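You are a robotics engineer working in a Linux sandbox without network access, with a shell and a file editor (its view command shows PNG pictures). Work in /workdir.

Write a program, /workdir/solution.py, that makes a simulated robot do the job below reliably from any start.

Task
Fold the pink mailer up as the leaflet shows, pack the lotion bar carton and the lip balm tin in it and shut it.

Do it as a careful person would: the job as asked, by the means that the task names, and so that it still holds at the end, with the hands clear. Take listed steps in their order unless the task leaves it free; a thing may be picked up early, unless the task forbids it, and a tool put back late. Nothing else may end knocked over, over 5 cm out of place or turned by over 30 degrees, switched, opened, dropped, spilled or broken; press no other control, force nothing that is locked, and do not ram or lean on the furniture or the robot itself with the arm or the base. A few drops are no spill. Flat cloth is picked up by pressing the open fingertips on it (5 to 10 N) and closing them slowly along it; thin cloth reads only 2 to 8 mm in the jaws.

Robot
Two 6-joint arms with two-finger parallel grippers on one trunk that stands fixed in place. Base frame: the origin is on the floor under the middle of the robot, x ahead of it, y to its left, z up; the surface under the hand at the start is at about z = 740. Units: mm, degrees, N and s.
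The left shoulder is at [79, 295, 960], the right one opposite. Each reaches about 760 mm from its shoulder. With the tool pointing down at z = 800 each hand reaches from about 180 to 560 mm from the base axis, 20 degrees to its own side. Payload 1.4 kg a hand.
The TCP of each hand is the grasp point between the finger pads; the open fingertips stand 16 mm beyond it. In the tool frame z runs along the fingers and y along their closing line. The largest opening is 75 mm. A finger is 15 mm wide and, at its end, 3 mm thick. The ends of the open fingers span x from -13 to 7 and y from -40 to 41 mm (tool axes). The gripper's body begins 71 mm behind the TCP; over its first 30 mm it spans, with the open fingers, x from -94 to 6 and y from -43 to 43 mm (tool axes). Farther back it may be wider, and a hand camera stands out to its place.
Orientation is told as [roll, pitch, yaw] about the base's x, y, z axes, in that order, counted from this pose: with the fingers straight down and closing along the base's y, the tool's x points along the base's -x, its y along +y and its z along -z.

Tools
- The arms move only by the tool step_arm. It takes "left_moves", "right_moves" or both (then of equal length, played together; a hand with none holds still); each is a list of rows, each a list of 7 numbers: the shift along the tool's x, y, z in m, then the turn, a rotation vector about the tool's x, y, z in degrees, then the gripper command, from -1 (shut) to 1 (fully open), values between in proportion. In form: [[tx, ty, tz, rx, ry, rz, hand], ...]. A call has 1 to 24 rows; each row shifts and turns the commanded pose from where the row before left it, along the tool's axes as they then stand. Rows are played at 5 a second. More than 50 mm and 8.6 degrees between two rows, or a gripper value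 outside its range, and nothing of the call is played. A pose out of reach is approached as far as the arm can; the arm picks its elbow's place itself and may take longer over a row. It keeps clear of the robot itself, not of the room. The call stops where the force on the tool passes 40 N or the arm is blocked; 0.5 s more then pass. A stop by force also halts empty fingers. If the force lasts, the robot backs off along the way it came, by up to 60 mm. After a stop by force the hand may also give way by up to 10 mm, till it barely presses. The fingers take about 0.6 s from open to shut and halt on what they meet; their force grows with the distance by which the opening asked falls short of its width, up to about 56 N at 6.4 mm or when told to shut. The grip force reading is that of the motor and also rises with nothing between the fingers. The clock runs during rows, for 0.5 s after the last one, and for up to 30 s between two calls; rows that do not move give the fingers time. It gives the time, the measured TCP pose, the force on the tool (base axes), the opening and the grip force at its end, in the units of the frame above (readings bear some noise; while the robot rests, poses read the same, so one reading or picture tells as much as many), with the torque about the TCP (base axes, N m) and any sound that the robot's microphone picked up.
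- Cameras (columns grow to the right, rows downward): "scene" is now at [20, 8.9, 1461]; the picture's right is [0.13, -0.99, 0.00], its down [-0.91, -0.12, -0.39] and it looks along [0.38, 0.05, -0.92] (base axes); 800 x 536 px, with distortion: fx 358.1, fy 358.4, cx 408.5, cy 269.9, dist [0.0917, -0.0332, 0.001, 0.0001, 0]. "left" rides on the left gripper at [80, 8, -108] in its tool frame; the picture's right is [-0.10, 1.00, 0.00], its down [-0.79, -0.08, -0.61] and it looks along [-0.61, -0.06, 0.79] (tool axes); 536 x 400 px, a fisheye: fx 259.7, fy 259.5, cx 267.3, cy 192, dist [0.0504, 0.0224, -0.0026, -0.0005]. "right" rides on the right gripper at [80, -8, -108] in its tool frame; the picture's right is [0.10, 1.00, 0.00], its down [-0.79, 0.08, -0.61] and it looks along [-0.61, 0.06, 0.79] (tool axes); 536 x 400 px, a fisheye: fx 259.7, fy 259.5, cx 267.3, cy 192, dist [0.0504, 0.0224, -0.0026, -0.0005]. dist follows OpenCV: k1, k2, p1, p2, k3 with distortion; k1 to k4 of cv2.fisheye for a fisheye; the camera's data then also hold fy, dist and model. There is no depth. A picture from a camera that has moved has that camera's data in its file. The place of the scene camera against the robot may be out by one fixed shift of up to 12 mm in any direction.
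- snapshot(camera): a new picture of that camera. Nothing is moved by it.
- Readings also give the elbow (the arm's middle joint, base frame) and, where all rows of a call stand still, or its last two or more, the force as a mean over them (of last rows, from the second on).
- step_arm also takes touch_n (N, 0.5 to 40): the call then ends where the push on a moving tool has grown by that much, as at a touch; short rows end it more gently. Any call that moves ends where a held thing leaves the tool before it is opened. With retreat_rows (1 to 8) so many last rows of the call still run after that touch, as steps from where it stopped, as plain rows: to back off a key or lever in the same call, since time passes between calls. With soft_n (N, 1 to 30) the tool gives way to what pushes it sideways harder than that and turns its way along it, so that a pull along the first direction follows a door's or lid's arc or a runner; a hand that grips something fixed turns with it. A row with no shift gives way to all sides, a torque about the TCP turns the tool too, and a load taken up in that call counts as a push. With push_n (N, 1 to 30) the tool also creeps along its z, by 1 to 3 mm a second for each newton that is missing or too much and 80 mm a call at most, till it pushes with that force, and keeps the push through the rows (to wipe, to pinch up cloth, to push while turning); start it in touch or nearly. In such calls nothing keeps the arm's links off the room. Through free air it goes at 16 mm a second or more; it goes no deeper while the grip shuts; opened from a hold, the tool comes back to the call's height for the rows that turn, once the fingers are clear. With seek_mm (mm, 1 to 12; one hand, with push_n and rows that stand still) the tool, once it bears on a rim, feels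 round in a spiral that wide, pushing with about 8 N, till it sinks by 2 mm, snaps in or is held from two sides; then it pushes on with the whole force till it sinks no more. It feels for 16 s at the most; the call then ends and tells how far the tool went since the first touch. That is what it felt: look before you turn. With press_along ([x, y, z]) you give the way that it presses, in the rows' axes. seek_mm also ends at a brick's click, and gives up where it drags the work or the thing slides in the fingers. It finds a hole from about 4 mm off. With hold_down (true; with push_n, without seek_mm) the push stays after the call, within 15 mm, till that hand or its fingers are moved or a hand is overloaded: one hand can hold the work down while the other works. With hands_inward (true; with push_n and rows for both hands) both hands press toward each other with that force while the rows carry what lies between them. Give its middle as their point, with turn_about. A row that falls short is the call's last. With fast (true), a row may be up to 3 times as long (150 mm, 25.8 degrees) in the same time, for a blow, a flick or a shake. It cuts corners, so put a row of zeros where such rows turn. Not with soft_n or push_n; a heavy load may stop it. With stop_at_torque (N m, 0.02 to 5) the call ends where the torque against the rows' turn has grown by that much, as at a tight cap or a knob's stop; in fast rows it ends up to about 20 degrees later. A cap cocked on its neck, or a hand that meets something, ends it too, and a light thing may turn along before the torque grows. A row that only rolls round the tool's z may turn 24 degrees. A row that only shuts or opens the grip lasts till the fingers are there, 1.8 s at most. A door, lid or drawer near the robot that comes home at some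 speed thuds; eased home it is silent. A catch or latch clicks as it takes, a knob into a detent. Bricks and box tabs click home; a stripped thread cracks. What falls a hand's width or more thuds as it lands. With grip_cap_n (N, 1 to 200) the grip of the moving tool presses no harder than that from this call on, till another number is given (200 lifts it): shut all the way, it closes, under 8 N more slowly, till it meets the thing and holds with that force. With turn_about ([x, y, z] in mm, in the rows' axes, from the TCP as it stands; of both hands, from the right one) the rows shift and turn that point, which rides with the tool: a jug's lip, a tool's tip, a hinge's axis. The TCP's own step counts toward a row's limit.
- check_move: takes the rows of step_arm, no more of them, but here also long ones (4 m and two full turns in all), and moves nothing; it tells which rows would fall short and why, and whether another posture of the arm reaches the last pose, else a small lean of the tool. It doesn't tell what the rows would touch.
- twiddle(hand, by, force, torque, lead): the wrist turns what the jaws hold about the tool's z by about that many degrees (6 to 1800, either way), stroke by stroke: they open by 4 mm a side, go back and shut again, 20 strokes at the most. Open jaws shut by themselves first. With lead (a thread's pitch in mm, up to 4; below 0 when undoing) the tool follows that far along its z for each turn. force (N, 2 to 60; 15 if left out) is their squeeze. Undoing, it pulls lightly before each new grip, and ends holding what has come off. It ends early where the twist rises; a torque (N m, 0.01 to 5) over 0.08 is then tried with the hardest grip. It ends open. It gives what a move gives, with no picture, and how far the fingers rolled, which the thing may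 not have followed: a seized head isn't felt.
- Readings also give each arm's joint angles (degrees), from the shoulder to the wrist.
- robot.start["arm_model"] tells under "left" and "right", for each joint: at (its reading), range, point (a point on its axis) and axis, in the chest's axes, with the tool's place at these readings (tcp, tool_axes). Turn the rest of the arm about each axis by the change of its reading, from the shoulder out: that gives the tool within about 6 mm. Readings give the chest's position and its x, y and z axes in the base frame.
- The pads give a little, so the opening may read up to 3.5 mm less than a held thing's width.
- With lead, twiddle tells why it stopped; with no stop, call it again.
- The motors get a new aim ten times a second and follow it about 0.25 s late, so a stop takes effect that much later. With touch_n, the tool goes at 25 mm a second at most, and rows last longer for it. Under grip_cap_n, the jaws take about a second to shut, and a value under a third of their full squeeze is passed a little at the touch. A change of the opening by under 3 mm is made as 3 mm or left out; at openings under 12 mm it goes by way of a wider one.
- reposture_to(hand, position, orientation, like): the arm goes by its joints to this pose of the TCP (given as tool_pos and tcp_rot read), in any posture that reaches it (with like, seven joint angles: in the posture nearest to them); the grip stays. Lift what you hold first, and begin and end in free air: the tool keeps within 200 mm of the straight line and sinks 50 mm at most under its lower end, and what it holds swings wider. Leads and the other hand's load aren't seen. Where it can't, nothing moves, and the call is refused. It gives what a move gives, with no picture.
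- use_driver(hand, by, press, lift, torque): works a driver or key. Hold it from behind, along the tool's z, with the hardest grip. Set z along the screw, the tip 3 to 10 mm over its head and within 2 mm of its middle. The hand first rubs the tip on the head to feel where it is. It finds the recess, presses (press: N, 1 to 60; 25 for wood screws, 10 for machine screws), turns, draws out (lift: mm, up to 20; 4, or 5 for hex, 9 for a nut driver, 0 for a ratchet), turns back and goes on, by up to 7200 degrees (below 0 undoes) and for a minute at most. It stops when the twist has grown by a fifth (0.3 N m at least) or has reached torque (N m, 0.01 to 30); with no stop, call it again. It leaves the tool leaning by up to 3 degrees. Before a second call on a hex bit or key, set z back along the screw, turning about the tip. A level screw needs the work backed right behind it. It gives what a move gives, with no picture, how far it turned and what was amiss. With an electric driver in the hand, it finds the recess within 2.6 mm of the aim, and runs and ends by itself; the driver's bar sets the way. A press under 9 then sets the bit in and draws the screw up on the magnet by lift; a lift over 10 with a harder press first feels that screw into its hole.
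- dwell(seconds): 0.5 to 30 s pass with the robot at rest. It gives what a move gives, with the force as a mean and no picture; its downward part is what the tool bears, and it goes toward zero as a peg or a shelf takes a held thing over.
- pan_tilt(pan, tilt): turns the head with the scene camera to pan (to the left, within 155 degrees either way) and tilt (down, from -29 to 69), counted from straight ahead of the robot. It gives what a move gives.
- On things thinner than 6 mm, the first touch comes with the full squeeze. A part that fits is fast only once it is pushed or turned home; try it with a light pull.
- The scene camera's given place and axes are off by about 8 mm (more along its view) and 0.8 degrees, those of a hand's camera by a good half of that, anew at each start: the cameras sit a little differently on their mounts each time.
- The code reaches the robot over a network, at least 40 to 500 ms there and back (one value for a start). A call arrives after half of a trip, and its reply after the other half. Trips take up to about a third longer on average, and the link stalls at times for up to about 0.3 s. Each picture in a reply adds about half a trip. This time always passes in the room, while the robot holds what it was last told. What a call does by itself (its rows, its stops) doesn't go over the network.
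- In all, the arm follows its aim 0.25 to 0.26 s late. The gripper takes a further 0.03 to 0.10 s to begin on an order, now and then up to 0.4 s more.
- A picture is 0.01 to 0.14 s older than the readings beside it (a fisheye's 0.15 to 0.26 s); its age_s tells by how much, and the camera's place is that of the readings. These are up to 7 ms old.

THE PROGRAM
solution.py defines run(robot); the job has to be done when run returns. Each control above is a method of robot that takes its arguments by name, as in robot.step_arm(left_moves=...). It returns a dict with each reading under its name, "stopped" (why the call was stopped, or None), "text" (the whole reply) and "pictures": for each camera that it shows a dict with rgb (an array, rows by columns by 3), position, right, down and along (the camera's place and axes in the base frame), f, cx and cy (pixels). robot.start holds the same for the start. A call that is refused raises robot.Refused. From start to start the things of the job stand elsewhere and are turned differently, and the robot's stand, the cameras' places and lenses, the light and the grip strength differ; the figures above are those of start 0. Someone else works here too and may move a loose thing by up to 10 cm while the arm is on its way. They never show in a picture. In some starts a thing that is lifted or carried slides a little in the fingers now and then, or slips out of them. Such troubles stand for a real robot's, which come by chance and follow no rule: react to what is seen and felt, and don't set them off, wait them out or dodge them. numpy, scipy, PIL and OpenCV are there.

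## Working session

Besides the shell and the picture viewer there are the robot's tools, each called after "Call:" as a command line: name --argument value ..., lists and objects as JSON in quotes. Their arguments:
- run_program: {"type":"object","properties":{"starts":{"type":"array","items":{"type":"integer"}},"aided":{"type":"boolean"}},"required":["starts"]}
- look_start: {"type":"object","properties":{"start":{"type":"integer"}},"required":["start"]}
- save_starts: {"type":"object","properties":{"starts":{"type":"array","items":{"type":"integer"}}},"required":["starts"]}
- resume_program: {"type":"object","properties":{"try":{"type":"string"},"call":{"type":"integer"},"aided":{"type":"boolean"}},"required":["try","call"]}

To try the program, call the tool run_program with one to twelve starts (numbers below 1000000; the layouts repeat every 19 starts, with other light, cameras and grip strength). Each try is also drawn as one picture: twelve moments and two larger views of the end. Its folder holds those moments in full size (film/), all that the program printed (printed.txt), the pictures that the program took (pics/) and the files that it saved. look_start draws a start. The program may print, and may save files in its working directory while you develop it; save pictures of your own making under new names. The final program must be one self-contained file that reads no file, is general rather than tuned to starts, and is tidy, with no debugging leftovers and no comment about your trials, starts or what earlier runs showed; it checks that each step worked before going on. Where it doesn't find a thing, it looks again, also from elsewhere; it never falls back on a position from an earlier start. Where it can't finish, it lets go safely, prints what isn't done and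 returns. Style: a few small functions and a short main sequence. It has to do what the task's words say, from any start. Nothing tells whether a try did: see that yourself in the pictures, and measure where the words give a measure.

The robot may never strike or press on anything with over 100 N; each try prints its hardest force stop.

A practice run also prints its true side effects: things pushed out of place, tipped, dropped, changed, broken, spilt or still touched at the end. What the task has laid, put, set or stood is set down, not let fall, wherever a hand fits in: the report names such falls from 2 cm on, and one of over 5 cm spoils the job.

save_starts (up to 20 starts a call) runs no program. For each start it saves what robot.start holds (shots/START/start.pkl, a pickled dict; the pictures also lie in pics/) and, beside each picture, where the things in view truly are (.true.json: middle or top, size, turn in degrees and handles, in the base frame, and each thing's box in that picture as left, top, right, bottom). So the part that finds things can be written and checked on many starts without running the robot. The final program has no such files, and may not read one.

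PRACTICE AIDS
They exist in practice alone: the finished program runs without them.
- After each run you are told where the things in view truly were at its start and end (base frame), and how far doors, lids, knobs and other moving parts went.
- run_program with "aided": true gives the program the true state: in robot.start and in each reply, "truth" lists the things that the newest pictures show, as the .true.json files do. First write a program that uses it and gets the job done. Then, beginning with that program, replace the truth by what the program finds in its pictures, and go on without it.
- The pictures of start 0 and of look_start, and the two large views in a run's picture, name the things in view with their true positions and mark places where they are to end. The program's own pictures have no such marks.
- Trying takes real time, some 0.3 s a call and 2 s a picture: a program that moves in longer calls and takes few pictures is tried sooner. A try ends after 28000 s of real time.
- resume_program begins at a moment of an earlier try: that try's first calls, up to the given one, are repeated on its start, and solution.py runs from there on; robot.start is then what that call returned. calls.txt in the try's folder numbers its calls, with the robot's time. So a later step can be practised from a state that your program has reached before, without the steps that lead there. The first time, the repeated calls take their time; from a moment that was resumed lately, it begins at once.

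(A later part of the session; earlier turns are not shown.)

```bash
cd /workdir; ls; wc -l src/*.py dev/*.py; cat src/a_geom.py src/b_arm.py
```

```text
dev
pics
runs
shots
solution.py
src
start0
   98 src/a_geom.py
  196 src/b_arm.py
   61 src/c2_box.py
  152 src/c_view.py
   73 src/d_cal.py
   44 src/e_fold.py
   34 dev/bot0.py
   30 dev/cal0.py
   27 dev/exp_crease.py
   19 dev/fr0.py
   66 dev/kin.py
   95 dev/lib.py
  110 dev/preview.py
   14 dev/sheet.py
   24 dev/tips0.py
   39 dev/vis0.py
 1082 total
import re

import cv2
import numpy as np
from scipy.ndimage import map_coordinates
from scipy.optimize import least_squares
from scipy.spatial.transform import Rotation

inv, norm = np.linalg.inv, np.linalg.norm

# ---------------------------------------------------------------- geometry (mm, degrees)

TABLE = 740.0
SIDE = {"left": 1, "right": -1}
OTHER = {"left": "right", "right": "left"}
DOWN = np.diag([-1.0, 1.0, -1.0])
TIP = np.array([2.0, 0.0, 16.0])  # middle of the fingers' ends in the tool frame
LIMITS = np.array([[-148, 173], [-88, 118], [2, 175], [-88, 88], [2, 178], [-118, 118.0]])


def rot(x=0.0, y=0.0, z=0.0):
    """Matrix of a rotation vector."""
    return cv2.Rodrigues(np.radians([float(x), float(y), float(z)]))[0]


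def rotvec(R):
    return Rotation.from_matrix(R[:3, :3]).as_rotvec(degrees=True)


def pose(p=(0, 0, 0), R=np.eye(3)):
    T = np.eye(4)
    T[:3, :3], T[:3, 3] = R, p
    return T


def twist(x):
    return pose(x[:3], rot(*x[3:6]))


def apply(T, points):
    return np.asarray(points, float) @ T[:3, :3].T + T[:3, 3]


def between(A, B, t):
    turn = rot(*(t * rotvec(inv(A) @ B)))
    return pose(A[:3, 3] * (1 - t) + B[:3, 3] * t, A[:3, :3] @ turn)


def unit(v):
    return v / (norm(v, axis=-1, keepdims=True) + 1e-12)


def sin(a):
    return np.sin(np.radians(a))


def cos(a):
    return np.cos(np.radians(a))


def atan2(y, x):
    return np.degrees(np.arctan2(y, x))


def forward(side, q):
    """TCP pose of the ideal arm."""
    s = SIDE[side]
    yaw = rot(z=-s * q[0])
    pitch = rot(y=q[1] + q[2] + q[3] - 180)
    wrist = (rot(y=q[1]) @ [0, 0, 264] + rot(y=q[1] + q[2] - 90) @ [245, 0, 60]
             + pitch @ [0, 0, -74] + [20, 0, 0])
    R = yaw @ pitch @ rot(x=s * (q[4] - 90)) @ rot(z=s * q[5]) @ DOWN
    return pose([60, 300 * s, 960] + yaw @ wrist + R @ [44, 0, 166.3], R)


def inverse(side, T):
    """Joint angles of the ideal arm; NaN where the pose is too far away."""
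    s = SIDE[side]
    wrist = apply(T, [-44, 0, -166.3]) - [60, 300 * s, 960]
    yaw = atan2(wrist[1], wrist[0])
    R = rot(z=-yaw) @ T[:3, :3] @ DOWN
    pitch, roll = atan2(R[0, 2], R[2, 2]), atan2(-R[1, 2], np.hypot(R[1, 0], R[1, 1]))
    x, _, z = rot(z=-yaw) @ wrist - [20, 0, 0] - rot(y=pitch) @ [0, 0, -74]
    fore = np.hypot(245, 60)
    c = (x * x + z * z - 264 ** 2 - fore ** 2) / (2 * 264 * fore)
    if abs(c) > 1:
        return np.full(6, np.nan)
    bend = np.degrees(np.arccos(c))
    q2 = atan2(x, z) - atan2(fore * sin(bend), 264 + fore * c)
    q3 = bend + atan2(60, 245)
    return np.array([-s * yaw, q2, q3, pitch + 180 - q2 - q3, 90 + s * roll, s * atan2(R[1, 0], R[1, 1])])


def weight_torque(q):
    """Rough torque (N m) that the arm's own weight puts on each joint."""
    wrist = -1.2 * sin(q[1] + q[2] + q[3] - 180)
    elbow = 4.9 * sin(q[1] + q[2] - 13.8) + wrist
    return np.array([0, 8.3 * sin(q[1]) + elbow, elbow, wrist, 0, 0])


# ---------------------------------------------------------------- arms

class Failed(Exception):
    """A step could not be done."""


class Arm:
    """One arm: what it was told, what it reads, and how its true pose differs from that."""

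    STIFFNESS = np.radians([80, 80, 80, 10, 10, 10])  # N m per degree
    # errors: 4 joint offsets, 6 of the base, 6 of the camera's mount, 3 of flex, 2 of backlash, 1 of roll
    USUAL = np.r_[np.zeros(16), 0.05, 0.0, 0.4, 0.18, 0.05, 0]
    SPREAD = np.r_[1, 1, 4, 4, 10, 10, 8, 1, 1, 2, 4, 4, 4, 0.5, 0.5, 0.5, 0.04, 0.05, 0.3, 0.1, 0.05, 3]

    def __init__(self, side, start):
        self.side = side
        self.errors = self.USUAL.copy()
        self.drag = np.ones(6)    # friction of each joint, against the usual
        self.droop = np.zeros(6)  # where each joint rests, against its command
        self.way = np.zeros(6)    # the way each joint last went, -1 to 1
        self.force = np.zeros(3)
        self.opening = 75.0
        self.read(start)
        self.sent = self.reading
        self.mount = inv(self.reading) @ camera_pose(start["pictures"][side])
        self.goal = self.where()

    def read(self, reply):
        R = Rotation.from_euler("xyz", reply[self.side + "_tcp_rot"], degrees=True).as_matrix()
        self.reading = pose(reply[self.side + "_tool_pos"], R @ DOWN)
        self.q = inverse(self.side, self.reading)
        self.width = reply[self.side + "_grip_width"]

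    def base(self, errors):
        foot = pose([60, 300 * SIDE[self.side], 960])
        return foot @ twist(errors[4:10]) @ inv(foot)

    @staticmethod
    def joint_error(errors, q, way):
        return (np.r_[0, errors[:4], 0] + np.r_[0, errors[16:19], 0, 0] * weight_torque(q)
                - np.r_[errors[19:21], 0, 0, 0, 0] * way + np.r_[0, 0, 0, 0, 0, errors[21]])

    def true_tool(self, q, way, errors):
        return self.base(errors) @ forward(self.side, q + self.joint_error(errors, q, way))

    def loaded_way(self):
        return np.tanh(5 * (inverse(self.side, self.sent) - self.q))

    def where(self):
        """True pose of the fingers' ends."""
        lag = inverse(self.side, self.sent) + self.droop - self.q
        friction = self.drag * self.usual_friction(self.q)
        flex = 0.085 * (lag - np.clip(lag, -friction, friction))
        return self.true_tool(self.q - flex, self.loaded_way(), self.errors) @ pose(TIP)

    def camera(self):
        return self.where() @ pose(-TIP) @ self.mount @ twist(self.errors[10:16])

    def joints_for(self, tip):
        """Readings at which the fingers' ends are truly at this pose, backlash aside."""
        q = inverse(self.side, inv(self.base(self.errors)) @ tip @ pose(-TIP))
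        return q - self.joint_error(self.errors, q, np.zeros(6))

    def reaches(self, tip, margin=4):
        q = self.joints_for(tip)
        return bool(np.all(q > LIMITS[:, 0] + margin) and np.all(q < LIMITS[:, 1] - margin) and q[2] > 18 + margin)

    @staticmethod
    def usual_friction(q):
        return np.array([0.27, 0.15, 0.25, 0.55, 0.7, 0.52]) + [0, 0.125, 0.13, 0.35, 0, 0] * abs(weight_torque(q))

    def give(self, q, force):
        """Joint offsets that make the soft joints press with this force at the fingers' ends."""
        if not np.any(force):
            return np.zeros(6)
        here = apply(forward(self.side, q), TIP)
        levers = np.array([apply(forward(self.side, q + d), TIP) - here for d in np.eye(6) * 0.1])
        return levers @ force / np.radians(100) / self.STIFFNESS

    def row(self, tip, force, opening, trim=0):
        """The row that takes the fingers' ends to a true pose, friction allowed for."""
        q = self.joints_for(tip)
        if not self.reaches(tip, 0):
            raise Failed("a pose is out of the %s arm's reach" % self.side)
        self.way = np.clip(self.way + (q - self.joints_for(self.goal)) / 0.12, -1, 1)
        lead = 0.92 * self.drag * self.usual_friction(q) + np.r_[self.errors[19:21], 0, 0, 0, 0]
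        aim = q + lead * self.way - self.droop + self.give(q, force) + trim
        self.goal, self.force, self.opening = tip, force, opening
        return forward(self.side, np.clip(aim, LIMITS[:, 0] + 0.5, LIMITS[:, 1] - 0.5))


class Body:
    """Both arms and the cameras."""

    def __init__(self, robot):
        self.robot = robot
        self.arms = {side: Arm(side, robot.start) for side in SIDE}
        self.head = np.eye(4)  # error of the scene camera's given pose
        self.sounds = ""

    def __getitem__(self, side):
        return self.arms[side]

    def take(self, reply):
        for arm in self.arms.values():
            arm.read(reply)
        self.reply = reply
        self.sounds += " ".join(line for line in reply["text"].splitlines() if "click" in line)

    def reposture(self, side, tool):
        """Go to a TCP pose by the joints; afterwards the commanded pose is known exactly."""
        angles = Rotation.from_matrix(tool[:3, :3] @ DOWN).as_euler("xyz", degrees=True)
        self.take(self.robot.reposture_to(hand=side, position=tool[:3, 3].tolist(), orientation=angles.tolist()))
        arm = self[side]
        arm.sent, arm.force = tool, np.zeros(3)
        arm.way, arm.goal = arm.loaded_way(), arm.where()

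    def play(self, aims):
        """Send commanded poses: a list of {side: (pose, opening)}."""
        while aims:
            rows, owners = {side: [] for side in aims[0]}, []
            while len(owners) < 24 and sum(owners) < len(aims):
                aim = aims[sum(owners)]
                steps = {side: inv(self[side].sent) @ T for side, (T, _) in aim.items()}
                parts = 1 + int(max(max(norm(D[:3, 3]) / 48, norm(rotvec(D)) / 8.3) for D in steps.values()))
                for side, whole in steps.items():
                    D = between(np.eye(4), whole, 1 / parts)
                    rows[side].append(np.r_[D[:3, 3] / 1000, rotvec(D), min(aim[side][1] / 37.5 - 1, 1)].tolist())
                    self[side].sent = self[side].sent @ D
                owners.append(parts == 1)
            self.take(self.robot.step_arm(**{side + "_moves": r for side, r in rows.items()}))
            stop = self.reply["stopped"] or ("a row fell short" if "short" in self.reply["text"] else None)
            if stop:
                log("  STOP", stop)  # DEV
                for side in rows:
                    self[side].sent = self[side].reading
                if "left the tool" not in stop:
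                    raise Failed("a move ended early: %s" % stop)
                owners = owners[:int(re.search(r"row (\d+)", stop)[1])]
            aims = aims[sum(owners):]

    def move(self, speed=25, rest=1, **paths):
        """Lead the hands through their lists of waypoints together, at so many mm a row."""
        paths = {side: p if isinstance(p, list) else [p] for side, p in paths.items()}
        aims = []
        for k in range(max(map(len, paths.values()))):
            legs = {}
            for side, path in paths.items():
                arm, to = self[side], path[min(k, len(path) - 1)]
                legs[side] = Way(arm.goal, arm.opening, arm.force), to
            count = int(np.ceil(max(a.rows_to(b, speed) for a, b in legs.values())))
            for t in np.arange(1, count + 1) / count:
                points = {side: a.toward(b, t) for side, (a, b) in legs.items()}
                aims.append({side: (self[side].row(p.tip, p.force, p.opening), p.opening) for side, p in points.items()})
        self.play(aims + aims[-1:] * rest)

    def settle(self, *sides, within=0.7, tries=4):
        """Work off what friction leaves between the goal and the readings (in free air)."""
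        trims = {side: np.zeros(6) for side in sides}
        for _ in range(tries):
            aim = {}
            for side in sides:
                arm = self[side]
                if norm((arm.where() - arm.goal)[:3, 3]) > within:
                    miss = arm.joints_for(arm.goal) - arm.joints_for(arm.where())
                    off = abs(miss) > [0.05, 0.05, 0.06, 0.1, 0.12, 0.3]
                    back = off & (miss * arm.way <= 0)
                    trims[side] = np.where(back, 0, trims[side] + off * (abs(arm.way) == 1) * np.clip(miss, -1, 1))
                    arm.way = np.where(off, np.sign(miss), arm.way)
                    aim[side] = arm.row(arm.goal, arm.force, arm.opening, trims[side]), arm.opening
            if not aim:
                return
            self.play([aim] * 2)

    def look(self, camera):
        data = self.robot.snapshot(camera=camera)["pictures"][camera]
        return View(data, camera_pose(data) @ self.head if camera == "scene" else self[camera].camera())


class Way:
    """A waypoint: true pose of the fingers' ends, their opening, and the force that they press with."""

    def __init__(self, tip, opening=None, force=(0, 0, 0)):
        self.tip, self.opening, self.force = tip, opening, np.array(force, float)

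    def rows_to(self, other, speed):
        D = inv(self.tip) @ other.tip
        gap = 0 if other.opening is None else abs(other.opening - self.opening)
        return max(1, norm(D[:3, 3]) / speed, norm(rotvec(D)) / min(7, 1 + speed / 2),
                   norm(other.force - self.force) / 3, gap / 25)

    def toward(self, other, t):
        opening = self.opening if other.opening is None else self.opening + t * (other.opening - self.opening)
        return Way(between(self.tip, other.tip, t), opening, self.force + t * (other.force - self.force))
```

```bash
cd /workdir; cat src/c2_box.py src/d_cal.py src/e_fold.py dev/lib.py; cat solution.py
```

```text
# ---------------------------------------------------------------- the mailer

def both_halves(half):
    return half + [(x, -y) for x, y in half[::-1]]


# The flat blank: x runs from the front wall to the lid, y to the left, from the middle of the base.
# For each panel: the one it hangs on, a point of the crease, and its outline.
PANELS = {
    "base": (None, (0, 0), both_halves([(51.6, 88.4), (-51.6, 88.4)])),
    "front": ("base", (-51.6, 0), both_halves([(-51.6, 85), (-112, 85), (-112, 11), (-104, 8), (-101, 2)])),
    "back": ("base", (51.6, 0), both_halves([(112.7, 85), (51.6, 85)])),
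    "lid": ("back", (112.7, 0), both_halves([(212, 77), (112.7, 77)])),
    "tuck": ("lid", (212, 0), both_halves([(268, 53), (265.3, 63), (258, 70.3), (248, 73), (212, 73)]))}
for name, parent, crease, outline in [
        ("front ear", "front", 85, [(-55, 85), (-60, 133.5), (-94.5, 133.5), (-109, 109), (-111, 85)]),
        ("back ear", "back", 85, [(111, 85), (109, 109), (94.5, 133.5), (60, 133.5), (55, 85)]),
        ("outer", "base", 88.4, [(53.5, 88.4), (53.5, 149.3), (-53.5, 149.3), (-53.5, 88.4)]),
        ("top", "%s outer", 149.3, [(50, 149.3), (49.5, 156.2), (-49.5, 156.2), (-50, 149.3)]),
        ("inner", "%s top", 156.2, [(49.5, 156.2), (46.5, 215.5), (-46.5, 215.5), (-49.5, 156.2)]),
        ("wing", "lid", 77, [(207, 77), (186.5, 130.5), (157, 130.5), (138, 116.5), (118.5, 92), (114, 77)])]:
    for side, s in SIDE.items():
        PANELS[side + " " + name] = parent.replace("%s", side), (0, s * crease), [(x, s * y) for x, y in outline][::s]


def mirrored(side, T):
    """A pose that is given for the left hand, for either hand."""
    flip = np.diag([1, SIDE[side], 1, 1])
    return flip @ T @ flip


class Mailer:
    """Where the mailer's base lies and how far each crease is folded."""

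    def __init__(self, place, angles=None):
        self.place, self.angles = place, dict(angles or dict.fromkeys(PANELS, 0.0))

    def bent(self, angles, place=None):
        return Mailer(self.place if place is None else place, {**self.angles, **angles})

    def frame(self, panel):
        """Takes a panel's points from the middle plane of the flat blank into the room."""
        parent, crease, _ = PANELS[panel]
        if parent is None:
            return self.place @ pose([0, 0, 1.5])
        point = np.r_[crease, 0]
        turn = rot(*self.angles[panel] * unit(np.cross(point, [0, 0, 1])))
        return self.frame(parent) @ pose(point - turn @ point, turn)

    def way(self, side, panel, point, R, opening=None, force=(0, 0, 0)):
        """A waypoint against a panel, given as for the left hand; the force is in the base's axes."""
        push = self.place[:3, :3] @ (np.array(force) * [1, SIDE[side], 1])
        return Way(self.frame(panel) @ mirrored(side, pose(point, R)), opening, push)

    def touch(self, side, panel, point, R, opening, force=(0, 0, 0)):
        """Like way, but the hand's axes are in those of the base, and the point is for one finger's end."""
        way = self.way(side, "base", -R[:, 1] * (opening / 2 + 1.5 * np.sign(opening)), R, abs(opening), force)
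        way.tip[:3, 3] += apply(self.frame(panel), np.array(point) * [1, SIDE[side], 1]) - self.frame("base")[:3, 3]
        return way


# ---------------------------------------------------------------- getting ready

def parked(side):
    return pose([300, 400 * SIDE[side], 930], DOWN)


def hand(heading=0.0, lean=0.0, roll=0.0):
    """Tool axes: the fingers lean from straight down toward the heading and are rolled about themselves."""
    return rot(z=heading) @ rot(y=-lean) @ rot(z=roll) @ DOWN


def locate_blank(body):
    """Find the flat blank with the scene camera, and correct that camera by it."""
    for pan, tilt in ((0, 62), (0, 50), (20, 60), (-20, 60)):
        body.take(body.robot.pan_tilt(pan=pan, tilt=tilt))
        view = body.look("scene")
        blank = find_blank(view)
        given = view.camera
        if blank is not None and lock_on_blank(view, blank, (6, 4, 3)):
            body.head = body.head @ inv(given) @ view.camera
            return blank
    raise Failed("the flat mailer was not found")


# Poses for the left hand to see the blank from: place against the blank's middle, heading, lean, roll.
SURVEY = [((40, 130, 130), -40, 10, 0), ((60, 150, 70), -80, 35, -10), ((20, 110, 60), -90, 40, 60),
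          ((90, 60, 70), -90, 25, 85), ((110, 30, 110), -50, 0, 50), ((70, -30, 70), 20, 20, -30),
          ((20, -70, 90), -45, 25, -25), ((-20, -20, 60), -60, 0, -50), ((-30, 40, 70), -20, 30, -65),
          ((30, 20, 120), -75, 15, 0), ((100, 90, 60), -30, 20, 20), ((40, 60, 50), -130, 20, 80)]


def calibrate(body, side, blank):
    """Learn an arm's errors from its camera's views of the flat blank."""
    arm, s = body[side], SIDE[side]
    shots, rests = [], []
    for (x, y, z), heading, lean, roll in SURVEY:
        tip = pose(blank[:3, 3] + [x, s * y, z], hand(s * heading, lean, s * roll))
        if not arm.reaches(tip, 8):
            continue
        body.move(**{side: Way(tip, 75)}, speed=35, rest=3)
        rests.append((arm.q - inverse(side, arm.sent), arm.way * arm.usual_friction(arm.q), abs(arm.way) == 1))
        view = body.look(side)
        edges = lock_on_blank(view, blank)
        if edges:
            shots.append((view, edges, arm.q, arm.loaded_way()))
            if len(shots) in (1, 3):
                fit_errors(arm, shots)
    if len(shots) < 5:
        raise Failed("the %s hand's camera did not see the mailer well enough" % side)
    fit = fit_errors(arm, shots, finger_end_pixels([shot[0] for shot in shots], arm.mount))
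    lag, friction, valid = map(np.array, zip(*rests))
    for j in range(6):
        def misses(x):
            return np.r_[((x[0] - x[1] * friction[:, j] - lag[:, j]) * valid[:, j]), 0.5 * x[0], 0.3 * (x[1] - 1)]
        arm.droop[j], arm.drag[j] = least_squares(misses, [0, 1], loss="soft_l1", f_scale=0.15).x
    log(side, len(shots), np.median(abs(fit.fun)), arm.errors, arm.droop, arm.drag)  # DEV
    body.move(**{side: Way(parked(side))}, speed=40, rest=0)


def fit_errors(arm, shots, ends=None):
    def misses(errors):
        mount = arm.mount @ twist(errors[10:16])
        parts = [edge_misses(view, edges, arm.true_tool(q, way, errors) @ mount) for view, edges, q, way in shots]
        parts = [0.35 * np.concatenate(parts) * trusted, (errors - arm.USUAL) / arm.SPREAD]
        if ends is not None:
            parts.append(3 * (shots[0][0].project(FINGER_ENDS, mount) - ends).ravel())
        return np.concatenate(parts)
    trusted = np.concatenate([abs(edge_misses(view, edges, None)) < 1 for view, edges, _, _ in shots])
    fit = least_squares(misses, arm.errors, x_scale=arm.SPREAD, max_nfev=12)
    arm.errors = fit.x
    return fit


# ---------------------------------------------------------------- folding

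def hold(body, side, box, point, R, opening=60, force=26):
    """Press the mailer's base on the table with both fingertips."""
    x, y = point
    body.move(**{side: [box.way(side, "base", (x, y, z), R, opening) for z in (75, 10)]}, speed=30, rest=0)
    body.move(**{side: [box.way(side, "base", (x, y, 2), R, opening, (0, 0, -f)) for f in (0, force)]}, speed=4)


def let_go(body, side, rise=80):
    arm = body[side]
    body.move(**{side: [Way(arm.goal), Way(pose([0, 0, rise]) @ arm.goal)]}, rest=0)


def sweep(body, side, box, panel, table, step=15):
    """Push a panel round its crease with a fingertip. The table's rows give, as for the left hand:
    the crease's angle, the most force, the fingertip's place on the panel, the hand's axes, the opening."""
    arm = body[side]
    angles = [row[0] for row in table]
    crease = np.r_[PANELS[panel][1], 0]

    def at(angle, push):
        k = min(np.searchsorted(angles, angle, "right"), len(table) - 1)
        a, b = (box.bent({panel: angle}).touch(side, panel, *row[2:]) for row in table[k - 1:k + 1])
        way = a.toward(b, (angle - angles[k - 1]) / (angles[k] - angles[k - 1]))
        most = np.interp(angle, angles, [row[1] for row in table])
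        way.force = box.bent({panel: angle}).frame(panel)[:3, 2] * min(push, most)
        way.box = box.bent({panel: angle})  # DEV
        return way

    angle, push = angles[0], 0.0
    for _ in range(int((angles[-1] - angles[0]) / step) + 8):
        aim = min(angle + step, angles[-1])
        body.move(**{side: at(aim, push)}, speed=6)
        frame = box.bent({panel: aim}).frame(panel)
        lag = frame[:3, 2] @ (arm.goal - arm.where())[:3, 3]
        radius = (np.array(table[-1][2]) * [1, SIDE[side], 0] - crease) @ unit(crease)
        angle, push = max(angles[0], aim - atan2(lag, radius)), max(0, norm(arm.force) + 0.2 * lag)
        tell(body, "  sweep %d %d f %.1f" % (aim, angle, norm(arm.force)), frame, side)  # DEV
        if angle > angles[-1] - 3:
            return True
    return False
"""dev loader: all of src plus helpers"""
import glob,pickle,sys,os,time
for _f in sorted(glob.glob('/workdir/src/*.py')): exec(compile(open(_f).read(),_f,'exec'))
np.set_printoptions(precision=1,suppress=True,linewidth=170)
_out=[None]
def log(*a):
    a=[round(float(x),2) if isinstance(x,(float,np.floating)) else x for x in a]
    print(*a,file=_out[0] or sys.stdout,flush=True)
SHORT={'front wall':'F','back wall':'B','lid':'lid','tuck flap':'tuck'}
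for _s in SIDE:
    for _a,_b in (('front ear','fe'),('back ear','be'),('outer wall','o'),('wall top','t'),('inner wall','i'),('lid wing','w')): SHORT[_s+' '+_a]=_s[0].upper()+_b
class Spy:
    """records calls, truth and pictures"""
    def __init__(s,robot,n=0):
        s.r=robot; s.start=robot.start; s.Refused=robot.Refused; s.n=n; s.truth={}; s.seen=set(); s.note(robot.start); s.k=0
    def note(s,r):
        if 'truth' in r:
            s.seen=set()
            for t in r['truth']:
                n=t['name'].replace('pink mailer ',''); n=SHORT.get(n,n); s.truth[n]=t; s.seen.add(n)
    def __getattr__(s,name):
        def call(**k):
            s.n+=1; r=getattr(s.r,name)(**k); s.note(r)
            for l in r['text'].splitlines():
                if any(w in l for w in ('sound','click','thud','heard','short','reach')): log('  TEXT',l)
            return r
        return call
    def angles(s): return {n:round(s.truth[n]['now'],1) for n in SHORT.values() if n in s.seen}
def begin(robot,state=None):
    _out[0]=open('out.txt','w')
    if state is None:
        spy=Spy(robot); body=Body(spy); return body,None
    n,d,extra=pickle.load(open(glob.glob('/workdir/runs/'+state.replace('/','*/')+'.pkl')[0],'rb'))
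    body=Body.__new__(Body); body.__dict__.update(d); body.robot=Spy(robot,n); return body,extra
def mark(body,name,extra=None):
    d={k:v for k,v in body.__dict__.items() if k!='robot'}
    pickle.dump((body.robot.n,d,extra),open(name+'.pkl','wb')); log('MARK',name,'call',body.robot.n,'t',body.reply['time'])
def shot(body,tag,cams=('scene',),box=None):
    A={}
    for c in cams:
        v=body.look(c); body.robot.k+=1; A.update(body.robot.angles())
        pickle.dump((v.data,v.camera,box,{n:body.robot.truth[n] for n in body.robot.seen},{s:(body[s].where(),body[s].width,body[s].q) for s in SIDE}),open('v%03d_%s_%s.pkl'%(body.robot.k,tag,c),'wb'))
    m=body.robot.truth.get('pink mailer',{})
    log(tag,' '.join('%s=%g'%x for x in A.items() if abs(x[1])>.25),m.get('centre'),m.get('yaw'),m.get('tilt'))
def tell(body,tag,box,*sides):
    o=[]
    for s in sides:
        a=body[s]; w=(inv(box)@a.where())[:3,3]; o+=[s[0],w,'err',w-(inv(box)@a.goal)[:3,3],'w',a.width]
    m=body.robot.truth.get('pink mailer',{})
    log(tag,*o,' '.join('%s=%g'%x for x in body.robot.angles().items() if abs(x[1])>.25),*[int(x) for x in m.get('centre',[])],m.get('yaw'),m.get('tilt'))
def low(p,R,w):
    """tip pose with the lower finger's end at p"""
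    y=R[:,1]*-np.sign(R[2,1]); return pose(np.array(p,float)-y*(w/2+1.5),R)
def track_flat(body,side,blank):
    view=body.look(side)
    for reach in (25,12,6,3):
        points, pixels, across = outline_edges(view, blank, reach)
        local = apply(inv(blank), points)
        fit = least_squares(lambda x: edge_misses(view, (apply(blank @ slide(x), local), pixels, across), None), np.zeros(3), loss="cauchy", f_scale=reach / 4)
        blank = blank @ slide(fit.x)
    return blank
def true_box(body):
    m=body.robot.truth['pink mailer']; return pose([*m['centre'][:2],740],rot(z=m['yaw']+90))
def est_force(a,M):
    """force that the tip puts on things, mailer frame"""
    q=a.q; here=apply(forward(a.side,q),TIP)
    L=np.array([apply(forward(a.side,q+d),TIP)-here for d in np.eye(6)*.1])/np.radians(100)
    fr=a.drag*a.usual_friction(q)
    t=(inverse(a.side,a.sent)-q+a.droop-fr*a.way)*a.STIFFNESS; w=1/(fr*a.STIFFNESS)
    return M[:3,:3].T@np.linalg.lstsq(L*w[:,None],t*w,rcond=None)[0]
LONG={'F':'front','B':'back','lid':'lid','tuck':'tuck'}
for _s in SIDE:
    for _a,_b in (('front ear','fe'),('back ear','be'),('outer','o'),('top','t'),('inner','i'),('wing','w')): LONG[_s[0].upper()+_b]=_s+' '+_a
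def layouts():
    import json
    o=[]
    for k in range(19):
        T={t['name']:t for t in json.load(open(glob.glob(f'/workdir/shots/{k}/pics/*scene*.true.json')[0]))['things']}
        m=T['pink mailer']; o.append((pose([*m['centre'][:2],740],rot(z=m['yaw']+90)),T))
    return o
def truth_place(T):
    """base pose in the true frame from truth pivots"""
    m=T['pink mailer']; P=[((0,0,1.5),m['centre'])]
    for n,p in (('F',(-51.6,0)),('B',(51.6,0)),('Lo',(0,88.4)),('Ro',(0,-88.4))):
        if n in T: P.append(((*p,1.5),T[n]['pivot']))
    a,b=map(np.array,zip(*P)); yaw=m['yaw']+90
    f=least_squares(lambda x:np.r_[(apply(pose([x[0],x[1],740],rot(z=x[2])),a)-b)[:,:2].ravel(),x[2]-yaw],[*m['centre'][:2],yaw]).x
    return pose([f[0],f[1],740],rot(z=f[2]))
def true_mailer(body):
    r=body.robot; T={n:r.truth[n] for n in r.seen}
    return Mailer(body.to_mine@truth_place(T if 'pink mailer' in T else r.truth)).bent({LONG[n]:t['now'] for n,t in r.truth.items() if n in LONG})
def link(body,M,start):
    import json
    T={SHORT.get(t['name'].replace('pink mailer ',''),t['name']):t for t in json.load(open(glob.glob(f'/workdir/shots/{start}/pics/*scene*.true.json')[0]))['things']}
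    body.to_mine=M@inv(truth_place(T))
import sys; sys.path.insert(0,'/workdir/dev')
from lib import *
def run(robot):
    body,M=begin(robot,'034/F'); a=body['left']
    box=true_mailer(body); R=lambda t,f=10:rot(x=-t)@hand(0,f)
    S=lambda o,t,i:box.bent({'left outer':o,'left top':t,'left inner':i})
    G=lambda e,r,w,f=0:box.bent({'front':e}).way('right','front',(r,45,0),rot(y=-90)@hand(-90,20),w,(0,0,-f))
    def I(o,t,i,tilt,w,f,r=40):
        b=S(o,t,i); W=b.touch('left','left inner',(0,156+r,-2),R(tilt),-w); W.force=b.frame('left inner')[:3,2]*f; return W
    body.move(left=[I(*k) for k in ((70,12,3,35,55,.3),(90,15,5,20,55,1),(90,35,10,10,55,2,35),(90,55,10,0,50,1.5,25))],speed=5)
    for k in ((90,75,8,0,40,2,15),(90,90,8,0,36,3,13),(90,90,15,0,34,5,13),(90,90,25,0,32,6,15),(90,90,45,0,29,5,20),(90,90,65,0,22,3,27),(90,90,80,0,16,2,36),(90,90,86,0,13,1,44),(90,90,90,0,9,1,48),(90,90,90,0,5,1,48)):
        body.move(left=I(*k),speed=5,rest=2); tell(body,str(k),box.place,'left')
    mark(body,'pinch')
    body.move(left=[Way(a.goal,60)],rest=3); tell(body,'open',box.place,'left')
    body.move(right=[G(90,-80,0),G(90,-80,50)],rest=3)
    shot(body,'open',('left','right','scene'),box.place); mark(body,'open')
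```

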